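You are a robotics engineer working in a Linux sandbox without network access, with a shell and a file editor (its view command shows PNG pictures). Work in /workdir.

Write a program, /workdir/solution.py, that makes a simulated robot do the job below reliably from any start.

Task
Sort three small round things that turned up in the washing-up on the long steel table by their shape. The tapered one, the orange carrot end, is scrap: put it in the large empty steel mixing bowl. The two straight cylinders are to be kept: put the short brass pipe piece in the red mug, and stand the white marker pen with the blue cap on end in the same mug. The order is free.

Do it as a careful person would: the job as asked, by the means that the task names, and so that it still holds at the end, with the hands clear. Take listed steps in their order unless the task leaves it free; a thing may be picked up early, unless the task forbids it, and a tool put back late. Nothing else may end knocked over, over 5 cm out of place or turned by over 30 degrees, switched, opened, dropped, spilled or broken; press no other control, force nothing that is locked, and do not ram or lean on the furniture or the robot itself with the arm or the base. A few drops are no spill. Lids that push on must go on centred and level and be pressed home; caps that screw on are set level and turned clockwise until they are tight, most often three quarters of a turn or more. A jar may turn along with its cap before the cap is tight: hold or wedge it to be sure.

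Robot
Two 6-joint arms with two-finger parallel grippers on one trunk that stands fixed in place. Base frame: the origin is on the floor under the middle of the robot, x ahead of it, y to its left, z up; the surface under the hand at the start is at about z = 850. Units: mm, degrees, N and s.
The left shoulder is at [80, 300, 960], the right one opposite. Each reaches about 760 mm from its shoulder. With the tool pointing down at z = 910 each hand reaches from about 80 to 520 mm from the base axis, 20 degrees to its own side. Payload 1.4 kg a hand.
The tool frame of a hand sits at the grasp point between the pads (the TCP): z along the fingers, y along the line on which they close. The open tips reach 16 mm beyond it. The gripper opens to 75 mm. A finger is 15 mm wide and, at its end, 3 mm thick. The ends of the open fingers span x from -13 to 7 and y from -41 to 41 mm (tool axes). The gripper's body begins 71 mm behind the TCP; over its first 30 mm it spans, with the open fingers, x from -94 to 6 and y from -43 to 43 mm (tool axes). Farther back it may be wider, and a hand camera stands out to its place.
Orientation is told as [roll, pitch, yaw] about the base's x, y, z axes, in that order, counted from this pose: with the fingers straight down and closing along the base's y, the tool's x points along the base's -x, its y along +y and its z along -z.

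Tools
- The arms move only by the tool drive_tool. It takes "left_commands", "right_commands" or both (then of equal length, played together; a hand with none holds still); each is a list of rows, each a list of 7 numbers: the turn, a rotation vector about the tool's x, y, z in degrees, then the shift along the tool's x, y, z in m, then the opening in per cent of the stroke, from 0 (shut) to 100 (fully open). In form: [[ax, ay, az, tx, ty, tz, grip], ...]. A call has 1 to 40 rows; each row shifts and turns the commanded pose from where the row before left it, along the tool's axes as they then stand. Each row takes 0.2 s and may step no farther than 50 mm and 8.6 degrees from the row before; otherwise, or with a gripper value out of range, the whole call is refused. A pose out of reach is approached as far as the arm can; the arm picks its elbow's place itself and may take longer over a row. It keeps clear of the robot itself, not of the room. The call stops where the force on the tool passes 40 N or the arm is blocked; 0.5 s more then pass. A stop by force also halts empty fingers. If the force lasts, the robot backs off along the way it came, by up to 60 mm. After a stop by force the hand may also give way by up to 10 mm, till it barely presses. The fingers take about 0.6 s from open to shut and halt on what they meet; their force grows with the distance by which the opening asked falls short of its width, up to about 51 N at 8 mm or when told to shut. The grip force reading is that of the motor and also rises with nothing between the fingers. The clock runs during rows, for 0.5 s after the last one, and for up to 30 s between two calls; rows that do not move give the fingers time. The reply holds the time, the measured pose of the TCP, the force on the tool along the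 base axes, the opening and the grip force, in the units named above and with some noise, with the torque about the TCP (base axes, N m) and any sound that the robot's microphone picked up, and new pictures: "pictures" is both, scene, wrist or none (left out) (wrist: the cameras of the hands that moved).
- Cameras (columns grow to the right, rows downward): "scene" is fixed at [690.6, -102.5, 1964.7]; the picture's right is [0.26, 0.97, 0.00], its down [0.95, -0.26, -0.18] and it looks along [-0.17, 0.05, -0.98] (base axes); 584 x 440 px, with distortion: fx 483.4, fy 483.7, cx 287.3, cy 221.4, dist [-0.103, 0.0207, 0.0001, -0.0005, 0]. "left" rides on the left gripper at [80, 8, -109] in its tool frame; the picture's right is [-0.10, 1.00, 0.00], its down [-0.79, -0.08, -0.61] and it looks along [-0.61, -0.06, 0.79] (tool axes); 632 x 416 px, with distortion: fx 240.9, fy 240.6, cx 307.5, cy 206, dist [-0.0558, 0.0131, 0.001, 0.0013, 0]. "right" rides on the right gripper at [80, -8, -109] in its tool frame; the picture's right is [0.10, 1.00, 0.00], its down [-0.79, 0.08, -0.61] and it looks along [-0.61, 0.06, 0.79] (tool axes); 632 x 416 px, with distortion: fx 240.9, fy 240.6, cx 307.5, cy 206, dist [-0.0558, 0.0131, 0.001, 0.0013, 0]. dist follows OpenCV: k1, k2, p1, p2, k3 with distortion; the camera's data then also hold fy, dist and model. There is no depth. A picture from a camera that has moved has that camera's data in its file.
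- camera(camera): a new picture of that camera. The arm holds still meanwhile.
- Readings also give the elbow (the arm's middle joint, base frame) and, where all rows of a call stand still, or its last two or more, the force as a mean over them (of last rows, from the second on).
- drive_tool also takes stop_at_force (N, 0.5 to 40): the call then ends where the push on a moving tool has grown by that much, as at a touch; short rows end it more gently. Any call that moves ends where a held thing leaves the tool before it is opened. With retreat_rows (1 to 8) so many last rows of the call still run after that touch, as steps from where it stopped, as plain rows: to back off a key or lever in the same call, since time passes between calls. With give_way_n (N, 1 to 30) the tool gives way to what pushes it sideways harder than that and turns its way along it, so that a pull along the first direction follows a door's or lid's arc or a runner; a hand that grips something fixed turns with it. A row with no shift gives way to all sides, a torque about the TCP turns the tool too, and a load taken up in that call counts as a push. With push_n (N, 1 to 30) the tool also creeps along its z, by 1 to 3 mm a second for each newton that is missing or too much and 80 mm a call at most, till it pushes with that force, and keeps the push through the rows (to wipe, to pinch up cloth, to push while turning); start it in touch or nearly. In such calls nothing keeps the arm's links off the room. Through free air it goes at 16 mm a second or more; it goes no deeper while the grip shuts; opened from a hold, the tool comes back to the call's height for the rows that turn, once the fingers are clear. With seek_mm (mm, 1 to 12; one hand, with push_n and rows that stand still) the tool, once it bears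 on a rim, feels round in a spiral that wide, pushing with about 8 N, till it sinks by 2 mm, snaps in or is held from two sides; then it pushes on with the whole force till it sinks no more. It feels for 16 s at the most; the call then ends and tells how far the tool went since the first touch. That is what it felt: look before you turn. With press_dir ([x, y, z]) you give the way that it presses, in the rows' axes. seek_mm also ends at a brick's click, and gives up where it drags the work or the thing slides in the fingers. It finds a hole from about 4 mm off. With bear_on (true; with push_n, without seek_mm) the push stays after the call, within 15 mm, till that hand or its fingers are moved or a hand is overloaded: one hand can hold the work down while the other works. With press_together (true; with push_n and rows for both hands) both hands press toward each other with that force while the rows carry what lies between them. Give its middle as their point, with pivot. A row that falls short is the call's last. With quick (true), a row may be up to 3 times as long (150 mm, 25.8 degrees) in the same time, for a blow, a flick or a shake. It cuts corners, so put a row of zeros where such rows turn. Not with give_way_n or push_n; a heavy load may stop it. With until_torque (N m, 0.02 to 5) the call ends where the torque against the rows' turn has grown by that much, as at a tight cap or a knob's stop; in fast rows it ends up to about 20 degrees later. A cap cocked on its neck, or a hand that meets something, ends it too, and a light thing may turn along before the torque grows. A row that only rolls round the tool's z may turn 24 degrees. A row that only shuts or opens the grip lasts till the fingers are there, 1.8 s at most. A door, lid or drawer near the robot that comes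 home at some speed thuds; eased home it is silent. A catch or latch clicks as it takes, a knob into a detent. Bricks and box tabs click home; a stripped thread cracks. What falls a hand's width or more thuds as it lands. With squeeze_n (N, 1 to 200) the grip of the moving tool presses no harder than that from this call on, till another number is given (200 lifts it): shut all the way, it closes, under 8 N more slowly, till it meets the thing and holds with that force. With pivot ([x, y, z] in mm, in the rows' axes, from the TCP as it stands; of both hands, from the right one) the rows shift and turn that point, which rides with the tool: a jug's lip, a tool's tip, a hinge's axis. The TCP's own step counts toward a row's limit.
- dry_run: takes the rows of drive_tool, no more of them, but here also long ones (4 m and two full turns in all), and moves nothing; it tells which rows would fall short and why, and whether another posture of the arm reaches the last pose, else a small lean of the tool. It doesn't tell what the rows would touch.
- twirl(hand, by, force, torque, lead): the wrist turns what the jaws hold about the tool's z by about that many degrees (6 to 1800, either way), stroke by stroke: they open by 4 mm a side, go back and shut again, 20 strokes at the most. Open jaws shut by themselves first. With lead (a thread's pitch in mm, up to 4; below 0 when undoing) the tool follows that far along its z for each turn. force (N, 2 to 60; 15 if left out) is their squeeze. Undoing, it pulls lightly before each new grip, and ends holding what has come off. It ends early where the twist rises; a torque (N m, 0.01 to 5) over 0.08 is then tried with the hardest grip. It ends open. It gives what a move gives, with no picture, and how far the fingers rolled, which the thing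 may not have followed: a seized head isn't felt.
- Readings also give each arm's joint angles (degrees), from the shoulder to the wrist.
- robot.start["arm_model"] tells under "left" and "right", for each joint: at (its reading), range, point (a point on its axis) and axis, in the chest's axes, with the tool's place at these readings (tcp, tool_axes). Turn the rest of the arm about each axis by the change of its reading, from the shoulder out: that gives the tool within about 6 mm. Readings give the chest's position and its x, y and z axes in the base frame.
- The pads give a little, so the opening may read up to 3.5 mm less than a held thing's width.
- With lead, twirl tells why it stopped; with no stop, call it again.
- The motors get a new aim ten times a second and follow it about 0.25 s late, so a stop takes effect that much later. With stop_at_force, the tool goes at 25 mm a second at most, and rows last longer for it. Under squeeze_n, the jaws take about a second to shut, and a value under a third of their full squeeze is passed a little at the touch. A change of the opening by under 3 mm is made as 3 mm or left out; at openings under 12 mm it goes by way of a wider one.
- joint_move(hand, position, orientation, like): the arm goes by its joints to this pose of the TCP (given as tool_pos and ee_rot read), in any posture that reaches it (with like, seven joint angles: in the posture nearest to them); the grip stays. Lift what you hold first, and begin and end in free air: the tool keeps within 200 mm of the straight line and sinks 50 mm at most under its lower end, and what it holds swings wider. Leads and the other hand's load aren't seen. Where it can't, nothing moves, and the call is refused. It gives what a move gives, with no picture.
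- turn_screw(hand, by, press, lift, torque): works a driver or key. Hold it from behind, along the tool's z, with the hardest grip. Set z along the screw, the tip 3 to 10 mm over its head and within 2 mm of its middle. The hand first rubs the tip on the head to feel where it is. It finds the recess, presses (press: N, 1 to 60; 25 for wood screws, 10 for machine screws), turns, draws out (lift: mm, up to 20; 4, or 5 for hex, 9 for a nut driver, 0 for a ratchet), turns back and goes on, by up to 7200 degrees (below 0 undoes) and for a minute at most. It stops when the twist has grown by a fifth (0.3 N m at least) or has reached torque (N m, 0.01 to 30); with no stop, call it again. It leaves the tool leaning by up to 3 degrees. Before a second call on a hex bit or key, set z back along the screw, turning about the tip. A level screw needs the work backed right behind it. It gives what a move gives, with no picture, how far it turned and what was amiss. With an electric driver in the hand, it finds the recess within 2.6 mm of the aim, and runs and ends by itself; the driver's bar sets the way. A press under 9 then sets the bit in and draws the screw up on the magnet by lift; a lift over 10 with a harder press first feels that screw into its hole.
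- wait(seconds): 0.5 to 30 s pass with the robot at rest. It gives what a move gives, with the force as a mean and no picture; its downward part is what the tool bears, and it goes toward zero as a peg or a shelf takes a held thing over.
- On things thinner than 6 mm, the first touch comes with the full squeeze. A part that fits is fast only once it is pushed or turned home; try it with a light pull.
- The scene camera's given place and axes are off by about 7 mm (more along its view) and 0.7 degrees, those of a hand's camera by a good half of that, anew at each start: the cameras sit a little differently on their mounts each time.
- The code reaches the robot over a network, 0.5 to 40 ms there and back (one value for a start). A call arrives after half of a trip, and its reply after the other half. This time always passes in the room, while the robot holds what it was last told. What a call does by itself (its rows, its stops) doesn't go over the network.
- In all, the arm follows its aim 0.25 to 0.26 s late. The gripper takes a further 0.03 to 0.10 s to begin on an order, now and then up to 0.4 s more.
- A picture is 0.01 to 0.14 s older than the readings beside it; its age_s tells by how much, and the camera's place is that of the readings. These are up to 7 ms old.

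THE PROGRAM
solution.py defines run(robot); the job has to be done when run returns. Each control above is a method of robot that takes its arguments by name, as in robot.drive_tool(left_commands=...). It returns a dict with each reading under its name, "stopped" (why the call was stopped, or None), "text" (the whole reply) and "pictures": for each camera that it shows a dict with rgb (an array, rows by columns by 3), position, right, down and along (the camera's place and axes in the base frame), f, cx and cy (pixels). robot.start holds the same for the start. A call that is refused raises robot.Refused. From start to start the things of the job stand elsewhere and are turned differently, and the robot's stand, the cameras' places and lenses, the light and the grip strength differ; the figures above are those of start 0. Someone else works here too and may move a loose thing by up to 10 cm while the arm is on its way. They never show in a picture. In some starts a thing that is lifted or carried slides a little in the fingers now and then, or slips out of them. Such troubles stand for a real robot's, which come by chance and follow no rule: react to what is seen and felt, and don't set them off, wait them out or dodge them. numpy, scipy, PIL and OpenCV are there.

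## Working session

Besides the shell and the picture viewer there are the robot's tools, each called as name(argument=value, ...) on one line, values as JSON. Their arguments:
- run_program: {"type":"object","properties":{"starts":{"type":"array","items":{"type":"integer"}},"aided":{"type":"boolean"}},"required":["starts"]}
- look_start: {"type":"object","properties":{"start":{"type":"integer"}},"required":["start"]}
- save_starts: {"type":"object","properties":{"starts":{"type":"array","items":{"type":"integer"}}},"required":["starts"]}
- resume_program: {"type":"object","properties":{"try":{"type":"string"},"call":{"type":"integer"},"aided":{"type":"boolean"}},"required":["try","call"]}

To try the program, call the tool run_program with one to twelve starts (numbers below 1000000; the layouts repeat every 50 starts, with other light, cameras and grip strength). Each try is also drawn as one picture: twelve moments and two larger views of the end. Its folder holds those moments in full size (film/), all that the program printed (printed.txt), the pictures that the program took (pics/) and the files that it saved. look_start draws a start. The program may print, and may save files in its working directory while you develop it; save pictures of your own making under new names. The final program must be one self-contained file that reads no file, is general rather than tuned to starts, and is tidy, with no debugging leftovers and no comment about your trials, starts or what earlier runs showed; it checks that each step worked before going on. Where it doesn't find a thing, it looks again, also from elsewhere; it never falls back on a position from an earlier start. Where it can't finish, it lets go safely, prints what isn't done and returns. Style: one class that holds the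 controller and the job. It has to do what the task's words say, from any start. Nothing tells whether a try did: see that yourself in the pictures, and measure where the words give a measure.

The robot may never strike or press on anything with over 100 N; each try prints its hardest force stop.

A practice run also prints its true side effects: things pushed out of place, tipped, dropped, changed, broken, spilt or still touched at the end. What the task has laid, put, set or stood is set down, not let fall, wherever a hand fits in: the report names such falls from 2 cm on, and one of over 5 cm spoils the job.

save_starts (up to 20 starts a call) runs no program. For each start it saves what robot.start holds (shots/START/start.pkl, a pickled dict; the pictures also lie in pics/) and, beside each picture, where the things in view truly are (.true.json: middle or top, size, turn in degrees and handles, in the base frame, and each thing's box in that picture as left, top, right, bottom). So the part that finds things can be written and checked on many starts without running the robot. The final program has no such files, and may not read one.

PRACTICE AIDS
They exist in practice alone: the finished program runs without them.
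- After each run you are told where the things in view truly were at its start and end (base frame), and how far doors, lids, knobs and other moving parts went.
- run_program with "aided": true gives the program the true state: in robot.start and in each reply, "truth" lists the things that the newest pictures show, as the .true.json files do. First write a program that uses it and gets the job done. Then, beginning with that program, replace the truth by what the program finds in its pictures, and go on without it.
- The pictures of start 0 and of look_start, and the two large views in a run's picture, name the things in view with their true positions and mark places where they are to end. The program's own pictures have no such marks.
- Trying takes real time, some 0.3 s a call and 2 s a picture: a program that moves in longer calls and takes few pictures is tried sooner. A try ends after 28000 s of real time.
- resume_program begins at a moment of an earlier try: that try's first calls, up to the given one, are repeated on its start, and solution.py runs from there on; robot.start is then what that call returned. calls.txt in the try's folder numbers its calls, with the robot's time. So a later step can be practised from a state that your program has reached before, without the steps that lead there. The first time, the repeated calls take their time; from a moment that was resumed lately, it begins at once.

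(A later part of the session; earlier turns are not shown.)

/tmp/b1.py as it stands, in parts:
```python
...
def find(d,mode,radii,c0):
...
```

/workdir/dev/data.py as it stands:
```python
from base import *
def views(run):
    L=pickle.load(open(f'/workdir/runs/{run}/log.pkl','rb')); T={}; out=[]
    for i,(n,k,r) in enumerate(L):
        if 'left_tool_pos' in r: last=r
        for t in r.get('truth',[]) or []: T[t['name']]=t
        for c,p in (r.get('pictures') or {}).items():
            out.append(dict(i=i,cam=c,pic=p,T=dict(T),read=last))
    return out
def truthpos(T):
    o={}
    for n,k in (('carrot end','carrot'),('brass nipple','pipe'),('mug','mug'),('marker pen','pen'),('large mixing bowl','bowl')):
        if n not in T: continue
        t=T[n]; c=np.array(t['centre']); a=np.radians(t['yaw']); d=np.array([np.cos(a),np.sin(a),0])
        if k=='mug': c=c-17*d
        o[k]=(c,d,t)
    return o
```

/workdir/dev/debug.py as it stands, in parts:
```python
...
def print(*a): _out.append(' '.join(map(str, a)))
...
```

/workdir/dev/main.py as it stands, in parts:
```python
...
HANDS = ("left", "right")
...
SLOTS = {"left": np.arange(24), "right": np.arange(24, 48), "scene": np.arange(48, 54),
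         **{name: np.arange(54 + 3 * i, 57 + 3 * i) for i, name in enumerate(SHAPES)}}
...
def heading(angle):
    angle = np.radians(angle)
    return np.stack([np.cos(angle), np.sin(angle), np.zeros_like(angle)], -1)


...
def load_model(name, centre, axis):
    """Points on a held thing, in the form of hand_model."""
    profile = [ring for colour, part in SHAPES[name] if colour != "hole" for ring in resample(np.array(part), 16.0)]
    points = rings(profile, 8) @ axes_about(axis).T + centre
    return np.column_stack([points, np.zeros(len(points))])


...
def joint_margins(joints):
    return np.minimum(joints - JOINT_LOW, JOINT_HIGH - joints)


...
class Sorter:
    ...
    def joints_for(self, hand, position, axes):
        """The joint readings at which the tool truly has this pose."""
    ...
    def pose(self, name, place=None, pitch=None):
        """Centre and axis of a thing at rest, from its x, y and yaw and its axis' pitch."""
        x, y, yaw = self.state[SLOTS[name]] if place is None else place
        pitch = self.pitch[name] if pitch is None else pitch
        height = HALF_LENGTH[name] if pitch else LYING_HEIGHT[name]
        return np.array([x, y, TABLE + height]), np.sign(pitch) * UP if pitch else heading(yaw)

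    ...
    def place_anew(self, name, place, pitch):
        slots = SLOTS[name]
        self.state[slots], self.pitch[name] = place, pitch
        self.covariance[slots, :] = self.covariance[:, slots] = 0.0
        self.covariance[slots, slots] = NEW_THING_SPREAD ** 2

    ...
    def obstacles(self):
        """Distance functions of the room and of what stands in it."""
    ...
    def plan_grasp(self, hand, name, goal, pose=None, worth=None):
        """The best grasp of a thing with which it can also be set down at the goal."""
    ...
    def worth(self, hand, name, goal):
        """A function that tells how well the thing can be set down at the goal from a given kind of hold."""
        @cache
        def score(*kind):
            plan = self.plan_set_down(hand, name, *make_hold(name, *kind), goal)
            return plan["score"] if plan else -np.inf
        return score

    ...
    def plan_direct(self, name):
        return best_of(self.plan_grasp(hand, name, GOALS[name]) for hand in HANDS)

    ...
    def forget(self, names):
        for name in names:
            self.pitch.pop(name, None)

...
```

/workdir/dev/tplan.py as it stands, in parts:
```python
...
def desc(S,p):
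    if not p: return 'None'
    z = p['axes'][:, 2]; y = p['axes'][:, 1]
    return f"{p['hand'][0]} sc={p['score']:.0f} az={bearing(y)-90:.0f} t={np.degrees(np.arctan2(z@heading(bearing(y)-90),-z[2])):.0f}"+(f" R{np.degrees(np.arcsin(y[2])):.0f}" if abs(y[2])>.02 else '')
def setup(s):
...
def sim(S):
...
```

```bash
cd /workdir/dev && cat p2.py
```

```text
class Sorter:
    """The controller and the job."""

    def __init__(self, robot):
        self.robot = robot
        self.reading = robot.start
        self.random = np.random.default_rng(0)
        self.command = {hand: self.read_pose(hand) for hand in HANDS}
        self.grip = dict.fromkeys(HANDS, 100.0)
        self.bias = {hand: np.zeros(6) for hand in HANDS}
        self.way_out = {}
        self.mount = {}
        self.state = np.zeros(66)
        self.covariance = np.diag(np.r_[ARM_SPREAD, ARM_SPREAD, SCENE_SPREAD, np.tile(NEW_THING_SPREAD, 4)] ** 2)
        self.last_look = {}
        self.pitch = {}
        self.handle = 0.0
        self.bowl = None
        self.front_pixel = None
        self.front = None
        self.scene = None
        self.held = None
        self.in_mug = {}
        self.setbacks = 0
        for hand in HANDS:
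            self.bound_arm_error(hand)

    # ------------------------------------------------------------ the model of the arms

    def read_pose(self, hand):
        axes = Rotation.from_euler("xyz", self.reading[hand + "_ee_rot"], degrees=True).as_matrix() @ TOOL_DOWN
        return np.array(self.reading[hand + "_tool_pos"], float), axes

    def joints(self, hand):
        return inverse(hand, *self.read_pose(hand))

    def opening(self, hand):
        return self.reading[hand + "_opening"]

    def true_pose(self, hand, joints=None, state=None):
        """Where the tool truly is at these joint readings."""
        joints = self.joints(hand) if joints is None else joints
        error = (self.state if state is None else state)[SLOTS[hand]]
        middle = MID_POSTURE * [SIDE[hand], 1, 1, 1, 1, 1]
        position, axes = forward(hand, joints + error[:6] + error[6:12] * (joints - middle) / 60)
        return position + error[12:15] + axes @ error[15:18] + error[18:21], turn(error[21:]) @ axes

    def joints_for(self, hand, position, axes):
        """The joint readings at which the tool truly has this pose."""
        error = self.state[SLOTS[hand]]
        middle = MID_POSTURE * [SIDE[hand], 1, 1, 1, 1, 1]
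        axes = turn(-error[21:]) @ axes
        joints = inverse(hand, position - error[12:15] - axes @ error[15:18] - error[18:21], axes)
        readings = (joints - error[:6] + error[6:12] * middle / 60) / (1 + error[6:12] / 60)
        readings[..., 2] = np.where(joints[..., 2] < FOREARM_BEND + 1, FOREARM_BEND, readings[..., 2])
        return readings

    def body(self, hand, joints, model):
        """Centres and radii of spheres for a model in the tool frame and for the arm's links."""
        position, axes = self.true_pose(hand, joints)
        points = position[..., None, :] + model[:, :3] @ np.swapaxes(axes, -1, -2)
        return (np.concatenate([points, LINK_SPHERES @ arm_line(hand, joints)], -2),
                np.r_[model[:, 3], np.full(len(LINK_SPHERES), LINK_RADIUS)])

    def bound_arm_error(self, hand):
        """Tell the filter that the readings are good to some millimetres at the fingertips."""
        joints = MID_POSTURE * [SIDE[hand], 1, 1, 1, 1, 1]
        self.state, self.covariance = adjust(
            lambda state: self.true_pose(hand, joints, state)[0] - forward(hand, joints)[0],
            np.full(3, 1 / 6.0 ** 2), self.state, self.state, self.covariance, SLOTS[hand])

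    # ------------------------------------------------------------ seeing

    def picture(self, eye):
        return make_view(self.robot.camera(camera=eye)["pictures"][eye])

    def camera(self, eye, view, state=None):
        state = self.state if state is None else state
        given = view["camera"]
        if eye == "scene":
            error = state[SLOTS[eye]]
            return dict(given, position=given["position"] + error[:3], axes=turn(error[3:]) @ given["axes"])
        position, axes = self.true_pose(eye, state=state)
        mount = self.mount[eye]
        return dict(mount, position=position + axes @ mount["position"], axes=axes @ mount["axes"])

    def calibrate_mount(self, hand):
        """Find where the hand's camera sits from the outline of the fingers at two openings."""
        line = resample(FINGER_OUTLINE, 2.5)
        middles, tangents = (line[1:] + line[:-1]) / 2, unit(np.diff(line, axis=0))
        shots = []
        for opening in (35.0, STROKE):
            self.set_opening(hand, opening)
            shots.append((self.picture(hand), self.opening(hand)))
        given = shots[0][0]["camera"]
        mount = dict(given, position=CAMERA_IN_TOOL[hand], axes=self.read_pose(hand)[1].T @ given["axes"])
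        for steps in (np.arange(-13.0, 13.1, 1.0), np.arange(-1.6, 1.7, 0.2)):
            shifts, score = grid(steps, steps, steps), 0.0
            for view, opening in shots:
                for side in (-1, 1):
                    points = (middles + [0, opening / 2, 0]) * [1, side, 1]
                    outward = -side * normals(mount, points, tangents * [1, side, 1])
                    score = score + edge_score(view, "dark", project(mount, points - shifts[:, None]), outward).mean(1)
            mount["position"] = mount["position"] + shifts[np.argmax(score)]
        self.mount[hand] = mount

    def pose(self, name, place=None, pitch=None):
        """Centre and axis of a thing at rest, from its x, y and yaw and its axis' pitch."""
        x, y, yaw = self.state[SLOTS[name]] if place is None else place
        pitch = self.pitch[name] if pitch is None else pitch
        height = HALF_LENGTH[name] if pitch else LYING_HEIGHT[name]
        return np.array([x, y, TABLE + height]), np.sign(pitch) * UP if pitch else heading(yaw)

    def held_pose(self):
        position, axes = self.true_pose(self.held["hand"])
        return position + axes @ self.held["centre"], axes @ self.held["axis"]

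    def unhidden(self, eye, view, camera, name, edges):
        """The stretches of a thing's outline that are in the picture, hidden by nothing known and not in shadow."""
        holder = self.held["hand"] if self.held and self.held["name"] == name else None
        blockers = [gap for key, gap in self.obstacles().items() if key not in (name, "table", "surroundings")]
        if self.held and not holder:
            load, size = self.held_pose(), self.held["name"]
            blockers.append(lambda points: cylinder_gap(points, *load, HALF_LENGTH[size], RADIUS[size]))
        arms = [self.body(hand, self.joints(hand), hand_model(self.opening(hand))) for hand in HANDS if hand != eye]
        result = []
        for colour, points, outward in edges:
            keep = in_picture(view["rgb"], project(camera, points))
            length = np.linalg.norm(camera["position"] - points, axis=1)[:, None, None]
            sight = unit(camera["position"] - points)[:, None]
            rays = points[:, None] + sight * np.minimum(length, 320.0) * np.linspace(0.02, 0.95, 70)[:, None]
            for gap in blockers:
                keep &= gap(rays).min(1) > 0.5
            for spheres, radii in arms:
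                offset = spheres - points[:, None]
                nearest = np.clip((offset * sight).sum(-1, keepdims=True), 0.0, length) * sight
                keep &= (np.linalg.norm(offset - nearest, axis=-1) - radii).min(1) > 8.0
            if eye != "scene":
                mount = self.mount[eye]
                in_tool = (points - camera["position"]) @ camera["axes"] @ mount["axes"].T + mount["position"]
                keep &= ~behind_hand(mount["position"], in_tool, self.opening(eye) + 2 * (holder == eye))
                if holder == eye and colour == "white":
                    keep &= np.linalg.norm(in_tool - PAD, axis=1) > 28.0
            if keep.any():
                result.append((colour, points[keep], outward[keep]))
        return result

    def fit(self, eye, view, layout, start, prior, covariance, indices=None, reaches=(3.0, 2.0), shift=0.0):
        """Fit outlines to a picture. layout(x) gives the camera and each thing's centre and axis.

        Returns x, its covariance, and for each thing the share of its outline that lies on edges.
        """
        x, updated, support = start, covariance, {}
        for reach in reaches:
            camera, poses = layout(x)
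            marks, weights = [], []
            for name, (centre, axis) in poses.items():
                hits = []
                for colour, points, outward in self.unhidden(eye, view, camera, name,
                                                             outline(camera, name, centre, axis)):
                    pixels = project(camera, points) + shift
                    offset, clear = find_edges(view, colour, pixels, outward, reach)
                    along = (points - centre) @ axis
                    marks.append((name, along[:, None], points - centre - along[:, None] * axis,
                                  pixels + offset[:, None] * outward, outward))
                    weights.append(clear / 4)
                    hits.append(ramp(clear, 0.05, 0.3) * ramp(np.abs(offset), 1.8, 0.8))
                support[name] = np.concatenate(hits).mean() if hits else 0.0
            if not marks:
                break

            def residual(guess):
                lens, places = layout(guess)
                return np.concatenate([
                    ((project(lens, places[key][0] + along * places[key][1] + radial) - target) * outward).sum(1)
                    for key, along, radial, target, outward in marks])

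            tolerance = max(0.3 * reach, np.linalg.norm(shift))
            x, updated = adjust(residual, np.concatenate(weights), x, prior, covariance, indices, tolerance)
            shift = 0.0
        return x, updated, support

    def fit_state(self, eye, view, names, prior, **options):
        def layout(state):
            return self.camera(eye, view, state), {name: self.pose(name, state[SLOTS[name]]) for name in names}

        indices = np.concatenate([SLOTS[key] for key in [eye, *names]])
        self.state, self.covariance, support = self.fit(eye, view, layout, self.state, *prior, indices, **options)
        return support

    def possible(self, name, eye, spots, slack=0.0):
        """Which spots lie on the free part of the table. A hand's camera searches only near a thing's last place."""
        depth = spots[:, 0] - self.front
        keep = (depth > -25) & (depth < FREE_DEPTH + slack - (20 if name == "pipe" else -15))
        keep &= (spots[:, 1] > self.bowl[1] - BOWL_WALL[-1, 0]) & (spots[:, 1] < 520 + slack)
        if name in self.pitch and eye != "scene":
            keep &= np.linalg.norm(spots - self.pose(name)[0][:2], axis=1) < 130 + HALF_LENGTH[name] + slack
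        if name != "mug" and "mug" in self.pitch:
            keep &= np.linalg.norm(spots - self.pose("mug")[0][:2], axis=1) > 40
        return keep

    def guesses(self, name, eye, view, camera):
        """Places (x, y, yaw) and pitches at which a thing might be, from where its colour shows."""
        strength = view["maps"][SHAPES[name][0][0]]
        rows, columns = np.nonzero(strength > 22)
        if not len(rows):
            return []
        spots = back_project(camera, np.column_stack([columns, rows]), TABLE + LYING_HEIGHT.get(name, 46.0))[:, :2]
        keep = self.possible(name, eye, spots)
        spots, mass, seeds = spots[keep], strength[rows, columns][keep] ** 2, []
        size = max(RADIUS[name], 20.0)
        while len(spots) and len(seeds) < 6:
            cell = np.unique(np.floor(spots / size), axis=0, return_inverse=True)[1].ravel()
            seed = spots[cell == np.argmax(np.bincount(cell, mass))].mean(0)
            for _ in range(3):
                near = np.linalg.norm(spots - seed, axis=1) < 1.3 * size
                seed = np.average(spots[near], axis=0, weights=mass[near])
            seeds.append(seed)
            spots, mass = spots[~near], mass[~near]
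        attitudes = {"mug": [(0, 90)], "pen": [(yaw, 0) for yaw in range(0, 360, 10)],
                     "pipe": [(0, 90)] + [(yaw, 0) for yaw in range(0, 360, 30)],
                     "carrot": [(0, 90)] + [(yaw, 0) for yaw in range(0, 360, 30)]}[name]
        lever = 38.0 if name == "pen" else 0.0
        return [(np.r_[seed - lever * heading(float(yaw))[:2], yaw], pitch)
                for seed in seeds for yaw, pitch in attitudes]

    def search(self, name, eye, view):
        """The best match for a thing anywhere in a picture, as (support, place, pitch), or None."""
        camera, ranked = self.camera(eye, view), []
        for place, pitch in self.guesses(name, eye, view, camera):
            centre, axis = self.pose(name, place, pitch)
            radius = max(0.7 * RADIUS[name], 9.0) * camera["f"] / np.linalg.norm(centre - camera["position"])
            shift, score = slide(view, camera, outline(camera, name, centre, axis), radius)
            place = np.r_[back_project(camera, project(camera, centre) + shift, centre[2])[0, :2], place[2]]
            ranked.append((score, place, pitch))
        ranked.sort(key=lambda entry: -entry[0])
        best, least = None, 0.6 if eye == "scene" and name != "pen" else 0.45
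        for score, place, pitch in [r for r in ranked if r[2]][:3] + [r for r in ranked if not r[2]][:3]:
            if score < 0.5 * MATCHED:
                continue
            place, _, support = self.fit(eye, view, lambda x: (camera, {name: self.pose(name, x, pitch)}), place,
                                         place, np.diag(NEW_THING_SPREAD ** 2), reaches=(5.0, 3.0, 2.0, 2.0))
            share, score, _ = self.match(name, eye, view, self.pose(name, place, pitch), 1.0)
            support = support[name] * (1.0 if pitch or name == "pen" else 0.88)
            if share > 0.4 and score > MATCHED and support > least and self.possible(name, eye, place[None, :2], 15)[0]:
                best, least = (support, place, pitch), support
        return best

    def match(self, name, eye, view, pose, radius):
        """The share of a thing's outline that is in sight, its score, and the shift that fits best."""
        camera = self.camera(eye, view)
        whole = outline(camera, name, *pose)
        edges = self.unhidden(eye, view, camera, name, whole)
        shift, score = slide(view, camera, edges, radius)
        return sum(len(part[1]) for part in edges) / max(sum(len(part[1]) for part in whole), 1), score, shift

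    def filling(self, name, eye, view):
        """How well a thing's colour fills its outline. That tells even where its edges are lost in the dark."""
        camera, (centre, axis) = self.camera(eye, view), self.pose(name)
        edges = [part for part in outline(camera, name, centre, axis) if part[0] == SHAPES[name][0][0]]
        inner = [(colour, points + 0.35 * (points.mean(0) - points), outward) for colour, points, outward in edges]
        fits = [likeness(sample(view["rgb"], project(camera, points[None])), colour)[0]
                for colour, points, _ in self.unhidden(eye, view, camera, name, inner)]
        return np.concatenate(fits).mean() if fits else 0.0

    def place_anew(self, name, place, pitch):
        slots = SLOTS[name]
        self.state[slots], self.pitch[name] = place, pitch
        self.covariance[slots, :] = self.covariance[:, slots] = 0.0
        self.covariance[slots, slots] = NEW_THING_SPREAD ** 2

    def age(self, eye):
        """Let the filter forget what may have changed since the last look."""
        for name in SHAPES:
            self.covariance[SLOTS[name], SLOTS[name]] += 0.3
        if eye == "scene":
            return
        joints, slots = self.joints(eye), SLOTS[eye][18:]
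        keep = np.exp(-np.abs(joints - self.last_look.get(eye, joints)).sum() / 50 - 0.05)
        self.last_look[eye] = joints
        self.state[slots] *= keep
        self.covariance[slots, :] *= keep
        self.covariance[:, slots] *= keep
        self.covariance[slots, slots] += (1 - keep ** 2) * ARM_SPREAD[18:] ** 2

    def look(self, eye, wanted=(), view=None):
        """Take a picture and update the filter. Returns the things seen, those gone, and those it is unsure of.

        Wanted things are also searched for afresh, in case they have moved or fallen over. A thing is unsure
        where its colour shows in its place but its edges don't.
        """
        view = view or self.picture(eye)
        self.age(eye)
        prior, seen, gone, unsure = (self.state.copy(), self.covariance.copy()), [], [], []
        for name in [name for name in SHAPES if name in self.pitch]:
            slope = jacobian(lambda x: project(self.camera(eye, view, x), self.pose(name, x[SLOTS[name]])[0]),
                             self.state, np.r_[SLOTS[eye], SLOTS[name]])[1]
            spread = np.sqrt(np.linalg.eigvalsh(slope @ self.covariance @ slope.T)[-1])
            share, score, shift = self.match(name, eye, view, self.pose(name), min(3 * spread + 4, 60.0))
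            if share > 0.25 and score > MATCHED:
                seen.append(name)
                self.fit_state(eye, view, [name], (self.state, self.covariance), reaches=(4.0,), shift=shift)
            elif share > 0.6:
                gone.append(name)
        support = self.fit_state(eye, view, seen, prior, reaches=(3.0, 2.0, 2.0))
        doubtful = [name for name in seen if support[name] < 0.35]
        if doubtful:
            seen, gone = [name for name in seen if name not in doubtful], gone + doubtful
            self.state = prior[0].copy() if not seen else self.state
            self.fit_state(eye, view, seen, prior, reaches=(3.0, 2.0))
        for name in [name for name in SHAPES if name in gone or name in wanted]:
            found, to_beat = self.search(name, eye, view), support[name] + 0.12 if name in seen else 0.0
            if name in self.pitch and name not in seen and self.filling(name, eye, view) > 0.7:
                unsure, to_beat = unsure + [name], 0.62
            if found and found[0] > to_beat:
                self.place_anew(name, *found[1:])
                self.fit_state(eye, view, [name], (self.state, self.covariance))
                seen.append(name)
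        if self.held and self.held["hand"] == eye:
            self.measure_hold(eye, view)
        return set(seen), set(gone) - set(seen + unsure), set(unsure) - set(seen)

    def measure_hold(self, eye, view):
        """Measure how the held thing sits between the fingers.

        The hand's own camera lies in the plane in which the thing can swing, so there a swing counts only on
        clear evidence. The other hand's camera sees it from the side.
        """
        name, own = self.held["name"], eye == self.held["hand"]
        centre, axis = self.held["grasp"] if own else (self.held["centre"], self.held["axis"])
        (position, axes), camera = self.true_pose(self.held["hand"]), self.camera(eye, view)
        pivot, normal = centre + (PAD - centre) @ axis * axis, np.cross(axis, ACROSS)

        def hold(x):
            slip, aside, dip, swing, skew = x
            turned = turn(swing * ACROSS + skew * normal)
            return pivot + turned @ (centre - pivot + slip * axis + dip * normal) + aside * ACROSS, turned @ axis

        def layout(x):
            middle, direction = hold(x)
            return camera, {name: (position + axes @ middle, axes @ direction)}

        def best_shift(x):
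            edges = self.unhidden(eye, view, camera, name, outline(camera, name, *layout(x)[1][name]))
            return slide(view, camera, edges, 7.0)

        def attempt(start, spread):
            x, _, support = self.fit(eye, view, layout, start, start, np.diag(np.square(spread)),
                                     reaches=(4.0, 3.0, 2.0), shift=best_shift(start)[0])
            return support[name], hold(x)

        loose = [4.0, 2.0, 2.0, 6.0, 1.0] if own else [5.0, 1.0, 6.0, 6.0, 0.5]
        spread, enough, lead = ([3.0, 2.0, 1.5, 0.6, 1.0], 0.45, 0.25) if own else (loose, 0.8, 0.05)
        support, pose = max((attempt(np.array([slip, 0.0, 0.0, 0.0, 0.0]), spread)
                             for slip in ((0.0, -5.0, 5.0) if own else (0.0,))), key=lambda result: result[0])
        if support < enough:
            starts = grid(np.arange(-20, 21, 5), [0], [-5, 0, 5], np.arange(-48, 49, 8), [0])
            scores = [best_shift(x)[1] - 0.001 * np.abs(x).sum() for x in starts]
            other_support, other = attempt(starts[np.argmax(scores)], loose)
            if other_support > max(support + lead, 0.55):
                support, pose, self.held["grasp"] = other_support, other, other
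        if support > 0.42:
            self.held["centre"], self.held["axis"] = pose
            if not own:
                self.held["grasp"] = pose

    def find_bowl(self):
        """The bowl's middle, from its rim in the last scene picture."""
        camera, circle = self.camera("scene", self.scene), heading(np.arange(0.0, 360.0, 5.0))
        middle, rim = np.array([600.0, 0.0, BOWL_WALL[-1, 1]]), BOWL_WALL[-1, 0] * circle
        for offsets in (grid(np.arange(-180, 181, 5), np.arange(-480, 481, 5), [0]),
                        grid(np.arange(-6, 7), np.arange(-6, 7), [0])):
            pixels = project(camera, (middle + offsets)[:, None] + rim)
            outward = normals(camera, middle + rim, np.cross(UP, circle))
            slope = sample(self.scene["slopes"]["dark"], pixels)
            across, along = (np.abs((slope * way).sum(-1)) for way in (outward, outward[:, ::-1] * [1, -1]))
            fall = np.maximum(across - 4 * along, 0.0)
            middle = middle + offsets[np.argmax((fall / (fall + 3)).mean(1))]
        return middle[:2]

    def find_front(self):
        """A pixel on the table's front edge. That runs under the bowl's flank, the crates' top edge behind it."""
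        camera = self.camera("scene", self.scene)
        xs, score = self.bowl[0] - np.arange(BOWL_WALL[0, 0] - 18.0, BOWL_WALL[-1, 0], 2.0), 1.0
        ys = self.bowl[1] + np.arange(230.0, 600.0, 6.0)
        for offset, power in (([0.0, 0.0, TABLE], 1.0), ([FREE_DEPTH, 0.0, CRATE_TOP], 0.5)):
            strip = grid(xs, ys, [0]).reshape(len(xs), -1, 3) + offset
            shade = 100 * np.log(sample(self.scene["rgb"], project(camera, strip)) + 15)
            step = np.linalg.norm(sum(np.roll(shade, k, 0) - np.roll(shade, -k, 0) for k in range(1, 5)), axis=-1)
            score = score * np.convolve(np.median(step, axis=1), np.ones(5), "same") ** power
        return project(camera, np.array([xs[7 + np.argmax(score[7:-7])], ys.mean(), TABLE]))

    def find_handle(self):
        """The direction of the mug's handle; one that doesn't show lies behind the mug."""
        camera, centre = self.camera("scene", self.scene), self.pose("mug")[0]
        angles = np.arange(0.0, 360.0, 4.0)
        loop = np.array([[48, 30], [56, 30], [63, 28], [68, 20], [68, 8]], float)
        points = centre + loop[:, :1] * heading(angles)[:, None] + loop[:, 1:] * UP
        aside = 13.0 * heading(angles + 90)[:, None]
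        red = [sample(self.scene["maps"]["red"].astype(np.float32), project(camera, points + k * aside))
               for k in (-1, 0, 1)]
        score = np.maximum(red[1] - np.maximum(red[0], red[2]), 0.0).mean(1)
        self.handle = angles[np.argmax(score)] if score.max() > 10 else bearing(centre - camera["position"])

    def look_into_mug(self):
        """What shows inside the mug's rim in the last scene picture, and how far off its axis.

        Brass has more green than blue even in the red light there. A standing pipe's top is a ring round a dark hole.
        """
        camera, middle = self.camera("scene", self.scene), self.pose("mug")[0]
        spots = grid(np.arange(-30.0, 31.0), np.arange(-30.0, 31.0), [0.0])
        apart, shown = np.linalg.norm(spots, axis=1), {}
        pixels = project(camera, middle + spots[apart < 30.5] + HALF_LENGTH["mug"] * UP)
        rgb = sample(self.scene["rgb"], pixels[None])[0]
        brass = (rgb[:, 1] - rgb[:, 2]) / (rgb[:, 0] + 30)
        pen = np.maximum(likeness(rgb, "white"), likeness(rgb, "blue") * ramp(np.ptp(rgb, axis=1), 15, 35)).sum()
        if np.percentile(brass, 96) > 0.085:
            tops = np.r_[middle[:2], MUG_FLOOR + 2 * HALF_LENGTH["pipe"]] + spots[apart < 21, None]
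            ring, hole = (np.log(sample(self.scene["rgb"], project(camera, tops + rings([(0, radius)])))[..., 1] + 5)
                          for radius in (9.0, 3.5))
            contrast = np.percentile(ring, 25, axis=1) - hole.mean(1)
            patch = back_project(camera, pixels[brass > np.percentile(brass, 92)].mean(0), MUG_FLOOR + 25.0)
            shown["pipe"] = (tops[np.argmax(contrast), 0] if contrast.max() > 0.95 else patch[0])[:2] - middle[:2]
        if pen > 30:
            shown["pen"] = np.zeros(2)
        return shown
```

```bash
cd /workdir/dev && cat tplan.py; echo ------; cat tmc.py; echo -----; cat /tmp/o.py; echo ----; cat debug.py
```

```text
import pickle,json,os,time,sys,numpy as np
exec(open('main.py').read())
from data import truthpos
np.set_printoptions(precision=0,suppress=True,linewidth=200)
class Rb: pass
def desc(S,p):
    if not p: return 'None'
    z = p['axes'][:, 2]; y = p['axes'][:, 1]
    return f"{p['hand'][0]} sc={p['score']:.0f} az={bearing(y)-90:.0f} t={np.degrees(np.arctan2(z@heading(bearing(y)-90),-z[2])):.0f}"+(f" R{np.degrees(np.arcsin(y[2])):.0f}" if abs(y[2])>.02 else '')
def setup(s):
    st=pickle.load(open(f'../shots/{s}/start.pkl','rb')); rb=Rb(); rb.start=st; S=Sorter(rb)
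    T=truthpos({t['name']:t for c in ('scene','left') for t in json.load(open(f'../shots/{s}/pics/000_{c}.true.json'))['things']})
    S.bowl=T['bowl'][0][:2]; S.front=S.bowl[0]-108; S.handle=T['mug'][2]['yaw']
    for n in SHAPES: S.place_anew(n,np.r_[T[n][0][:2],T[n][2]['yaw']],0 if n=='pen' else 90)
    S.reading=dict(S.reading)
    def go(hand,q):
        p,a=forward(hand,q); S.reading[hand+'_tool_pos']=p; S.reading[hand+'_ee_rot']=Rotation.from_matrix(a@TOOL_DOWN).as_euler('xyz',degrees=True)
    S.travel=go; S.look=lambda *a:None; S.set_opening=lambda *a:None
    S.parkall=lambda:[go(h,PARKED*[SIDE[h],1,1,1,1,1]) for h in HANDS]; S.parkall()
    return S
def sim(S):
    line=''
    for _ in range(9):
        if all(S.is_done(n) for n in GOALS): break
        t0=time.time()
        try: p=S.next_plan()
        except RuntimeError: line+=' FAIL '+str([n for n in GOALS if not S.is_done(n)]); break
        n=p['anchor']
        if 'stroke' in p:
            line+=f" | PUSH {n} {desc(S,p)} {p['stroke']} {time.time()-t0:.0f}s"; pl=S.state[SLOTS[n]].copy(); pl[:2]+=PUSH*unit(p['stroke'])[:2]; S.place_anew(n,pl,S.pitch[n]); continue
        if n=='pen' and p['goal']=='mug':
            S.travel(p['hand'],S.joints_for(p['hand'],p['position']+p['way'],p['axes'])); o=OTHER[p['hand']]; S.watch_mug(o); w=S.true_pose(o); line+=f" | W{w[0]} az={bearing(w[1][:,2]):.0f} m={joint_margins(S.joints(o)).min():.0f}"
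        d=S.plan_set_down(p['hand'],n,*p['hold'],p['goal']); c=d['position']+d['axes']@p['hold'][0]; ax=d['axes']@p['hold'][1]
        line+=f" | {n}{'' if isinstance(p['goal'],str) else '>'+str(np.array(p['goal'][:3]))} {desc(S,p)} y{p['hold'][1][1]:.1f} / {desc(S,d)[2:]}"+(f" fall={c[2]-877:.0f}" if n=='pipe' else '')+f" {time.time()-t0:.0f}s"
        S.parkall()
        if p['goal']=='mug': S.in_mug[n]=(c-S.pose('mug')[0])[:2]; S.forget([n])
        else: S.place_anew(n,np.r_[c[:2],bearing(ax)],90*np.round(ax[2]))
    return line
if __name__=='__main__':
  for s in (list(map(int,sys.argv[1:])) or sorted(map(int,os.listdir('../shots')))):
    print(s,sim(setup(s)),flush=True)
------
exec(open('tplan.py').read().split("if __name__")[0])
mode,seed,N=sys.argv[1],int(sys.argv[2]),int(sys.argv[3])
rg=np.random.default_rng(seed); shots=sorted(map(int,os.listdir('../shots')))
for i in range(N):
    s=shots[rg.integers(len(shots))]; S=setup(s)
    name=['pipe','carrot','pen','mug'][rg.integers(4)] if mode=='move' else ['pipe','pipe','carrot','pen'][rg.integers(4)]
    old=S.state[SLOTS[name]].copy(); pitch=S.pitch[name]
    for _ in range(300):
        d=rg.uniform(25,100) if mode=='move' else rg.uniform(0,90)
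        pl=old+np.r_[d*heading(rg.uniform(0,360))[:2],0 if mode=='move' else rg.uniform(0,360)]
        if mode!='move': pitch=0
        c,a=S.pose(name,pl,pitch); pts=load_model(name,c,a)[:,:3]
        room=min(g(pts).min() for k,g in S.obstacles().items() if k not in (name,'table') and not (name=='mug' and k=='handle'))
        if room>(15 if mode=='move' else 0) and c[0]-S.front>(40 if name=='mug' else 12) and np.linalg.norm(c[:2]-S.bowl)>150: break
    else: continue
    S.place_anew(name,pl,pitch); t0=time.time(); 
    for sb in (0,2,4):
        S.setbacks=sb
        try: line=sim(S)
        except TypeError: line=' FAIL setdown'
        if 'FAIL' not in line: break
    print(i,s,name,pl,f"front={S.front:.0f} room={room:.0f} mug={S.pose('mug')[0][:2]} sb={sb} relays={line.count('>')} {time.time()-t0:.0f}s",line[line.find('FAIL'):] if 'FAIL' in line else '',flush=True)
-----
exec(open('tplan.py').read().split("if __name__")[0])
np.set_printoptions(precision=1)
S=setup(35); S.forget(['pipe','pen'])
rg=np.random.default_rng(0)
def best(hand,room,maxroll,zmax,shiftmax,opening=None):
    model=hand_model(32+room if opening is None else opening); mid=S.pose('carrot')[0]
    lo=np.array([-180,-40,-maxroll,0,-2,-3.]); hi=np.array([180,75,maxroll,zmax,shiftmax,3.])
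    def f(X):
        axes=tool_axes(X[:,0],X[:,1],X[:,2]); pad=np.column_stack([X[:,5],0*X[:,0],X[:,3]])
        pos=mid+X[:,4:5]*UP-(axes@pad[...,None])[...,0]
        q=S.joints_for(hand,pos,axes); m=joint_margins(q).min(-1); c=np.full(len(X),-200.)+m
        ok=m>0; c[ok]=S.clearance(hand,q[ok],model,np.zeros((0,4)),skip=('carrot',),close=('table',)); return c,pos,q
    X=rg.uniform(lo,hi,(6000,6)); c=f(X)[0]
    for it in range(14):
        top=X[np.argsort(-c)[:40]]; X=np.clip(np.repeat(top,15,0)+rg.normal(size=(600,6))*(hi-lo).clip(max=60)*0.12*0.8**it,lo,hi); X[::15]=top; c=f(X)[0]
    i=np.argmax(c); _,pos,q=f(X[i:i+1]); pts,r=S.body(hand,q[0],model)
    return f"{c[i]:.1f} {X[i]} q={q[0].round()} "+' '.join(f"{k}:{(g(pts)-r).min():.0f}@{np.vstack([model[:,:3],np.zeros((7,3))])[np.argmin(g(pts)-r)].round()}" for k,g in S.obstacles().items() if k!='carrot' and (g(pts)-r).min()<c[i]+4)
for mug in ((582,66),(559,113),(582,106)):
    S.place_anew('mug',np.r_[mug,0.],90)
    for args in ((13,24,3,9),(13,30,10,11),(7,40,11,12)):
        for h in HANDS: print(mug,args,h,best(h,*args),flush=True)
----


# ==== debug wrapper
import pickle, time, traceback, builtins
_out = []
def print(*a): _out.append(' '.join(map(str, a)))
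np.set_printoptions(precision=1, suppress=True, linewidth=200)
_T = {}; _log = []
def _truth():
    o = {}
    for n, k in (('carrot end', 'carrot'), ('brass nipple', 'pipe'), ('mug', 'mug'), ('marker pen', 'pen')):
        if n in _T:
            t = _T[n]; c = np.array(t['centre'], float)
            o[k] = c - 17 * heading(float(t['yaw'])) if k == 'mug' else c
    return o
class _Rb:
    def __init__(s, r): s.r = r; s.start = r.start if 'scene' in (r.start.get('pictures') or {}) else dict(r.start, **{k: v for k, v in r.camera(camera='scene').items() if k in ('pictures', 'truth')}); s.Refused = r.Refused; s.n = 0; s.note('start', {}, s.start)
    def note(s, name, k, r):
        _log.append((name, k, r))
        if r.get('pictures'): _T.clear()
        for t in r.get('truth') or []: _T[t['name']] = t
    def __getattr__(s, name):
        def f(**k):
            r = getattr(s.r, name)(**k); s.n += 1; s.note(name, k, r); return r
        return f
def _wrap(name, after):
    old = getattr(Sorter, name)
    def f(self, *a, **k):
        t = time.process_time(); n0 = self.robot.n
        if name == 'look':
            pre = pickle.dumps({key: v for key, v in self.__dict__.items() if key not in ('robot', 'scene', 'reading')})
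        r = old(self, *a, **k)
        if name == 'look': _log.append(('look', dict(pre=pre, eye=a[0], wanted=list(a[1]) if len(a) > 1 else []), {}))
        after(self, r, a, k, time.process_time() - t, self.robot.n - n0); return r
    setattr(Sorter, name, f)
def _look(S, r, a, k, dt, n):
    T = _truth(); s = f"[{S.robot.n}] t={S.reading['time']:.0f} look {a[0]} gone={sorted(r[1])} unsure={sorted(r[2])}"
    for m in sorted(r[0]): s += f" {m}{'' if S.pitch[m] or m=='pen' else '(LYING)'}" + (f"{(S.pose(m)[0]-T[m])[:2]}" if m in T else f"@{S.pose(m)[0][:2]}")
    if S.held:
        m = S.held['name']; s += f" | held c={S.held['centre']} ax={100*S.held['axis']} op={S.opening(S.held['hand'])}" + (f" err={S.held_pose()[0]-T[m]} true={T[m]}" if m in T else '')
    print(s + f" ({dt:.1f}s)")
def _desc(S, p):
    if not p: return 'None'
    z = p['axes'][:, 2]; y = p['axes'][:, 1]
    return f"{p['hand']} {p['anchor']}->{np.array(p['goal']) if 'goal' in p else ''} sc={p['score']:.1f} p={p['position']} az={bearing(y)-90:.0f} tilt={np.degrees(np.arctan2(z@heading(bearing(y)-90),-z[2])):.0f} way={p['way']} q={S.joints_for(p['hand'],p['position'],p['axes']).round()} op={p.get('opening')} yaw={p['hold'][1][1] if 'hold' in p else 0:.1f} stroke={p.get('stroke')}"
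_wrap('look', _look)
def _mh(S, r, a, k, dt, n):
    T = _truth(); m = S.held['name']
    if a[0] == S.held['hand']: return
    c, ax = S.held_pose(); ax = ax * np.sign(ax[2])
    print(f"    SIDE c={S.held['centre']} ax={100*S.held['axis']} foot={c-66.5*ax-S.pose('mug')[0]+[0,0,39]}" + (f" relerr={c-S.pose('mug')[0]-T[m]+T['mug']}" if m in T and 'mug' in T else '') + f" ({dt:.1f}s)")
_wrap('measure_hold', _mh)
_wrap('next_plan', lambda S, r, a, k, dt, n: print(f"[{S.robot.n}] PLAN ({dt:.1f}s)"))
_wrap('look_into_mug', lambda S, r, a, k, dt, n: print('    mug masses', r, 'true', (_truth()['pipe']-_truth()['mug']) if {'pipe','mug'} <= set(_truth()) else ''))
_wrap('settle', lambda S, r, a, k, dt, n: (n>1 or a[3]<2.1) and print(f"    settle tol={a[3]} n={n} bias={S.bias[a[0]][:3]} miss={S.true_pose(a[0])[0]-a[1]} rot={turn_between(a[2],S.true_pose(a[0])[1])}"))
_wrap('plan_route', lambda S, r, a, k, dt, n: print(f"    route {a[0]} n={len(r)} clear={S.clearance(a[0], r, hand_model(S.opening(a[0])), S.load(a[0]))[::max(1,len(r)//10)].round()} ({dt:.1f}s)"))
_wrap('calibrate_mount', lambda S, r, a, k, dt, n: print('mount', a[0], S.mount[a[0]]['position'] - CAMERA_IN_TOOL[a[0]]))
_wrap('set_opening', lambda S, r, a, k, dt, n: print(f"[{S.robot.n}] opening {a[0]} {a[1]:.0f} -> {S.opening(a[0])} f={S.reading[a[0]+'_gripper_force']}"))
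_old_approach = Sorter.approach
def _approach(S, plan):
    print(f"[{S.robot.n}] APPROACH", _desc(S, plan)); r = _old_approach(S, plan); print('  ->', r); return r
Sorter.approach = _approach
_run = run
def run(robot):
    try: _run(_Rb(robot))
    except Exception:
        print(traceback.format_exc()); builtins.print('EXC', traceback.format_exc()[-300:])
    builtins.print([l for l in _out if l.startswith('Setback') or l.startswith('Not')])
    open('out.txt', 'w').write('\n'.join(_out) + '\n'); pickle.dump(_log, open('log.pkl', 'wb'))
```

View /workdir/shots/35/pics/000_scene.png

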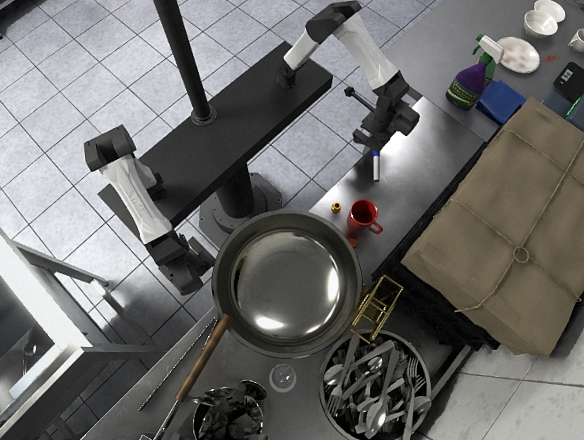

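```bash
cd /workdir/dev && ls ../shots; ls ../runs/025_start35; cat ../runs/025_start35/printed.txt
```

```text
0
1
10
11
12
13
14
15
16
17
18
19
2
20
21
22
23
24
25
26
27
28
29
3
31
32
33
34
35
36
37
38
39
4
5
6
7
8
calls.txt
film
film.png
pics
printed.txt
solution.py
Setback: the mug has moved
Setback: a move of the left arm ended early (stopped in row 4 (left hand): the held thing left the tool; the commanded pose is now the measured one)
Setback: the fingers did not close on the pipe
Setback: the pipe has moved
Setback: the pipe has moved
Setback: a move of the left arm ended early (stopped in row 4 (left hand): the held thing left the tool; the commanded pose is now the measured one)
Setback: the left hand is held up
Setback: no way found to take what is left
Setback: no way found to take what is left
Setback: no way found to take what is left
Setback: no way found to take what is left
Setback: no way found to take what is left
Setback: no way found to take what is left
Setback: no way found to take what is left
Setback: no way found to take what is left
Setback: no way found to take what is left
Setback: no way found to take what is left
Setback: no way found to take what is left
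Setback: no way found to take what is left
Not done: the carrot is not in the bowl.
```

```bash
cd /workdir/dev && ./build.sh final && cat build.sh && cat > /tmp/pk.py <<'EOF'
# sample layouts / disturbed layouts, list those where the coarse planners find nothing for a thing
exec(open('tplan.py').read().split("if __name__")[0])
mode,seed,N=sys.argv[1],int(sys.argv[2]),int(sys.argv[3])
rg=np.random.default_rng(seed); shots=sorted(map(int,os.listdir('../shots'))); out=[]
for i in range(N):
    s=shots[rg.integers(len(shots))]; S=setup(s)
    name=['pipe','carrot','pen','mug'][rg.integers(4)] if mode=='move' else ['pipe','pipe','carrot','pen'][rg.integers(4)]
    old=S.state[SLOTS[name]].copy(); pitch=S.pitch[name]
    for _ in range(300):
        d=rg.uniform(50,100) if mode=='move' else rg.uniform(0,110)
        pl=old+np.r_[d*heading(rg.uniform(0,360))[:2],0 if mode=='move' else rg.uniform(0,360)]
        if mode!='move': pitch=0
        c,a=S.pose(name,pl,pitch); pts=load_model(name,c,a)[:,:3]
        room=min(g(pts).min() for k,g in S.obstacles().items() if k not in (name,'table') and not (name=='mug' and k=='handle'))
        if room>(15 if mode=='move' else 0) and c[0]-S.front>(40 if name=='mug' else 12) and np.linalg.norm(c[:2]-S.bowl)>150: break
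    else: continue
    S.place_anew(name,pl,pitch); t0=time.time()
    S.setbacks=4
    try: line=sim(S)
    except TypeError: line=' FAIL setdown'
    if 'FAIL' in line:
        print(i,s,name,pl,f"front={S.front:.0f} room={room:.0f} {time.time()-t0:.0f}s",line[line.find('FAIL'):],flush=True)
        out.append((s,name,pl,pitch))
        pickle.dump(out,open(f'/tmp/pk_{mode}_{seed}.pkl','wb'))
print('done',N,len(out))
EOF
(PYTHONPATH=.:$PYTHONPATH OMP_NUM_THREADS=1 timeout 1500 python3 /tmp/pk.py move 11 150 > /tmp/pk_move.txt 2>&1 &) ; (PYTHONPATH=.:$PYTHONPATH OMP_NUM_THREADS=1 timeout 1500 python3 /tmp/pk.py fall 12 150 > /tmp/pk_fall.txt 2>&1 &) ; sleep 560; cat /tmp/pk_move.txt /tmp/pk_fall.txt
```

```text
1613 ../solution.py
#!/bin/bash
cd /workdir/dev; (cat p1.py; cat p2.py p3.py) > main.py
if [ "$1" = final ]; then cp main.py ../solution.py; else cat main.py debug.py > ../solution.py; fi
python3 -c "import ast;ast.parse(open('../solution.py').read())"; wc -l ../solution.py
36 35 carrot [652. -48. -94.] front=450 room=34 44s FAIL ['carrot']
24 26 pen [722. 239. 261.] front=500 room=10 24s FAIL ['pen']
```

```bash
sleep 570; cat /tmp/pk_move.txt /tmp/pk_fall.txt
```

```text
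36 35 carrot [652. -48. -94.] front=450 room=34 44s FAIL ['carrot']
85 38 pen [715. 194.  82.] front=500 room=19 24s FAIL ['pen']
95 35 pipe [556.  -6.  28.] front=450 room=24 44s FAIL ['carrot']
96 16 pen [614. 276. -50.] front=500 room=90 5s FAIL setdown
103 35 pipe [548. -20.  28.] front=450 room=34 45s FAIL ['carrot']
24 26 pen [722. 239. 261.] front=500 room=10 24s FAIL ['pen']
```

```bash
cd /workdir/dev && cat > /tmp/mo.py <<'EOF'
exec(open('tplan.py').read().split("if __name__")[0])
for keep in (True,False):
  for off in ((0,0),(0,30),(0,45),(-30,35),(-45,10),(0,70),(-30,65),(0,100),(-30,95),(30,95),(0,150)):
    S=setup(35)
    if not keep: S.forget(['pipe'])
    m=S.state[SLOTS['mug']].copy(); m[:2]+=off; S.place_anew('mug',m,90)
    t0=time.time(); p=S.plan_direct('carrot')
    print(keep,off,desc(S,p),p and (p['opening']-p['width'],joint_margins(S.joints_for(p['hand'],p['position'],p['axes'])).round()),f'{time.time()-t0:.0f}s',flush=True)
print({n:S.pose(n)[0] for n in S.pitch},S.handle,setup(35).pose('pipe')[0])
EOF
PYTHONPATH=.:$PYTHONPATH python3 /tmp/mo.py; cat /tmp/pk_move.txt /tmp/pk_fall.txt
```

```text
True (0, 0) None None 0s
True (0, 30) None None 0s
True (0, 45) None None 0s
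True (-30, 35) None None 0s
True (-45, 10) None None 1s
True (0, 70) None None 1s
True (-30, 65) None None 0s
True (0, 100) None None 0s
True (-30, 95) None None 0s
True (30, 95) None None 1s
True (0, 150) None None 1s
False (0, 0) None None 0s
False (0, 30) None None 0s
False (0, 45) None None 0s
False (-30, 35) None None 0s
False (-45, 10) None None 0s
False (0, 70) None None 1s
False (-30, 65) None None 0s
False (0, 100) None None 1s
False (-30, 95) None None 1s
False (30, 95) None None 1s
False (0, 150) None None 1s
{'mug': array([582., 216., 896.]), 'pen': array([493., 262., 860.]), 'carrot': array([611.,  -8., 867.])} 2.0 [505.  48. 870.]
36 35 carrot [652. -48. -94.] front=450 room=34 44s FAIL ['carrot']
85 38 pen [715. 194.  82.] front=500 room=19 24s FAIL ['pen']
95 35 pipe [556.  -6.  28.] front=450 room=24 44s FAIL ['carrot']
96 16 pen [614. 276. -50.] front=500 room=90 5s FAIL setdown
103 35 pipe [548. -20.  28.] front=450 room=34 45s FAIL ['carrot']
24 26 pen [722. 239. 261.] front=500 room=10 24s FAIL ['pen']
```

```bash
cd /workdir/dev && cat > /tmp/mo.py <<'EOF'
exec(open('tplan.py').read().split("if __name__")[0])
for keep in (False,):
  for off in ((0,0),(0,45),(30,30),(45,0),(0,70),(50,50),(0,100),(30,95),(70,70),(0,150)):
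    S=setup(35)
    if not keep: S.forget(['pipe'])
    m=S.state[SLOTS['mug']].copy(); m[:2]+=off; S.place_anew('mug',m,90)
    t0=time.time(); ps=[S.plan_grasp(h,'carrot',None,worth=lambda *k:0.0) for h in HANDS]
    print(keep,off,[(desc(S,p),p and (p['opening']-p['width'],joint_margins(S.joints_for(p['hand'],p['position'],p['axes'])).round())) for p in ps],f'{time.time()-t0:.0f}s',flush=True)
    w=S.worth('left','carrot','bowl'); 
print([ (t,round(w(True,t,3.0,0.0),1)) for t in np.arange(0.,67,6)])
EOF
PYTHONPATH=.:$PYTHONPATH python3 /tmp/mo.py; cat /tmp/pk_move.txt /tmp/pk_fall.txt
```

```text
False (0, 0) [('None', None), ('None', None)] 0s
False (0, 45) [('l sc=-4 az=-6 t=37 R-16', (np.float64(13.000000000000004), array([72., 41., 11., 43., 80., 84.]))), ('None', None)] 0s
False (30, 30) [('None', None), ('r sc=-12 az=-222 t=-32 R-24', (np.float64(13.000000000000004), array([62., 41., 19., 41., 54., 11.])))] 0s
False (45, 0) [('None', None), ('None', None)] 0s
False (0, 70) [('l sc=-1 az=-12 t=49 R-16', (np.float64(13.000000000000004), array([72., 54., 40., 71., 78., 88.]))), ('r sc=-12 az=-222 t=-32 R-24', (np.float64(13.000000000000004), array([62., 41., 19., 41., 54., 11.])))] 0s
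False (50, 50) [('l sc=-1 az=-12 t=49 R-16', (np.float64(13.000000000000004), array([72., 54., 40., 71., 78., 88.]))), ('r sc=-12 az=-222 t=-32 R-24', (np.float64(13.000000000000004), array([62., 41., 19., 41., 54., 11.])))] 0s
False (0, 100) [('l sc=-1 az=-12 t=49 R-16', (np.float64(13.000000000000004), array([72., 54., 40., 71., 78., 88.]))), ('r sc=-12 az=-222 t=-32 R-24', (np.float64(13.000000000000004), array([62., 41., 19., 41., 54., 11.])))] 0s
False (30, 95) [('l sc=-1 az=-12 t=49 R-16', (np.float64(13.000000000000004), array([72., 54., 40., 71., 78., 88.]))), ('r sc=-12 az=-222 t=-32 R-24', (np.float64(13.000000000000004), array([62., 41., 19., 41., 54., 11.])))] 0s
False (70, 70) [('l sc=2 az=-72 t=54', (np.float64(22.000000000000004), array([79., 42., 17., 51., 41., 75.]))), ('r sc=-12 az=-222 t=-32 R-24', (np.float64(13.000000000000004), array([62., 41., 19., 41., 54., 11.])))] 0s
False (0, 150) [('l sc=2 az=-66 t=54', (np.float64(22.000000000000004), array([78., 47., 27., 60., 46., 82.]))), ('r sc=-12 az=-222 t=-32 R-24', (np.float64(13.000000000000004), array([62., 41., 19., 41., 54., 11.])))] 1s
[(np.float64(0.0), -inf), (np.float64(6.0), -inf), (np.float64(12.0), -inf), (np.float64(18.0), -inf), (np.float64(24.0), -inf), (np.float64(30.0), -inf), (np.float64(36.0), -inf), (np.float64(42.0), -inf), (np.float64(48.0), -inf), (np.float64(54.0), -inf), (np.float64(60.0), -inf), (np.float64(66.0), -inf)]
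36 35 carrot [652. -48. -94.] front=450 room=34 44s FAIL ['carrot']
85 38 pen [715. 194.  82.] front=500 room=19 24s FAIL ['pen']
95 35 pipe [556.  -6.  28.] front=450 room=24 44s FAIL ['carrot']
96 16 pen [614. 276. -50.] front=500 room=90 5s FAIL setdown
103 35 pipe [548. -20.  28.] front=450 room=34 45s FAIL ['carrot']
24 26 pen [722. 239. 261.] front=500 room=10 24s FAIL ['pen']
```

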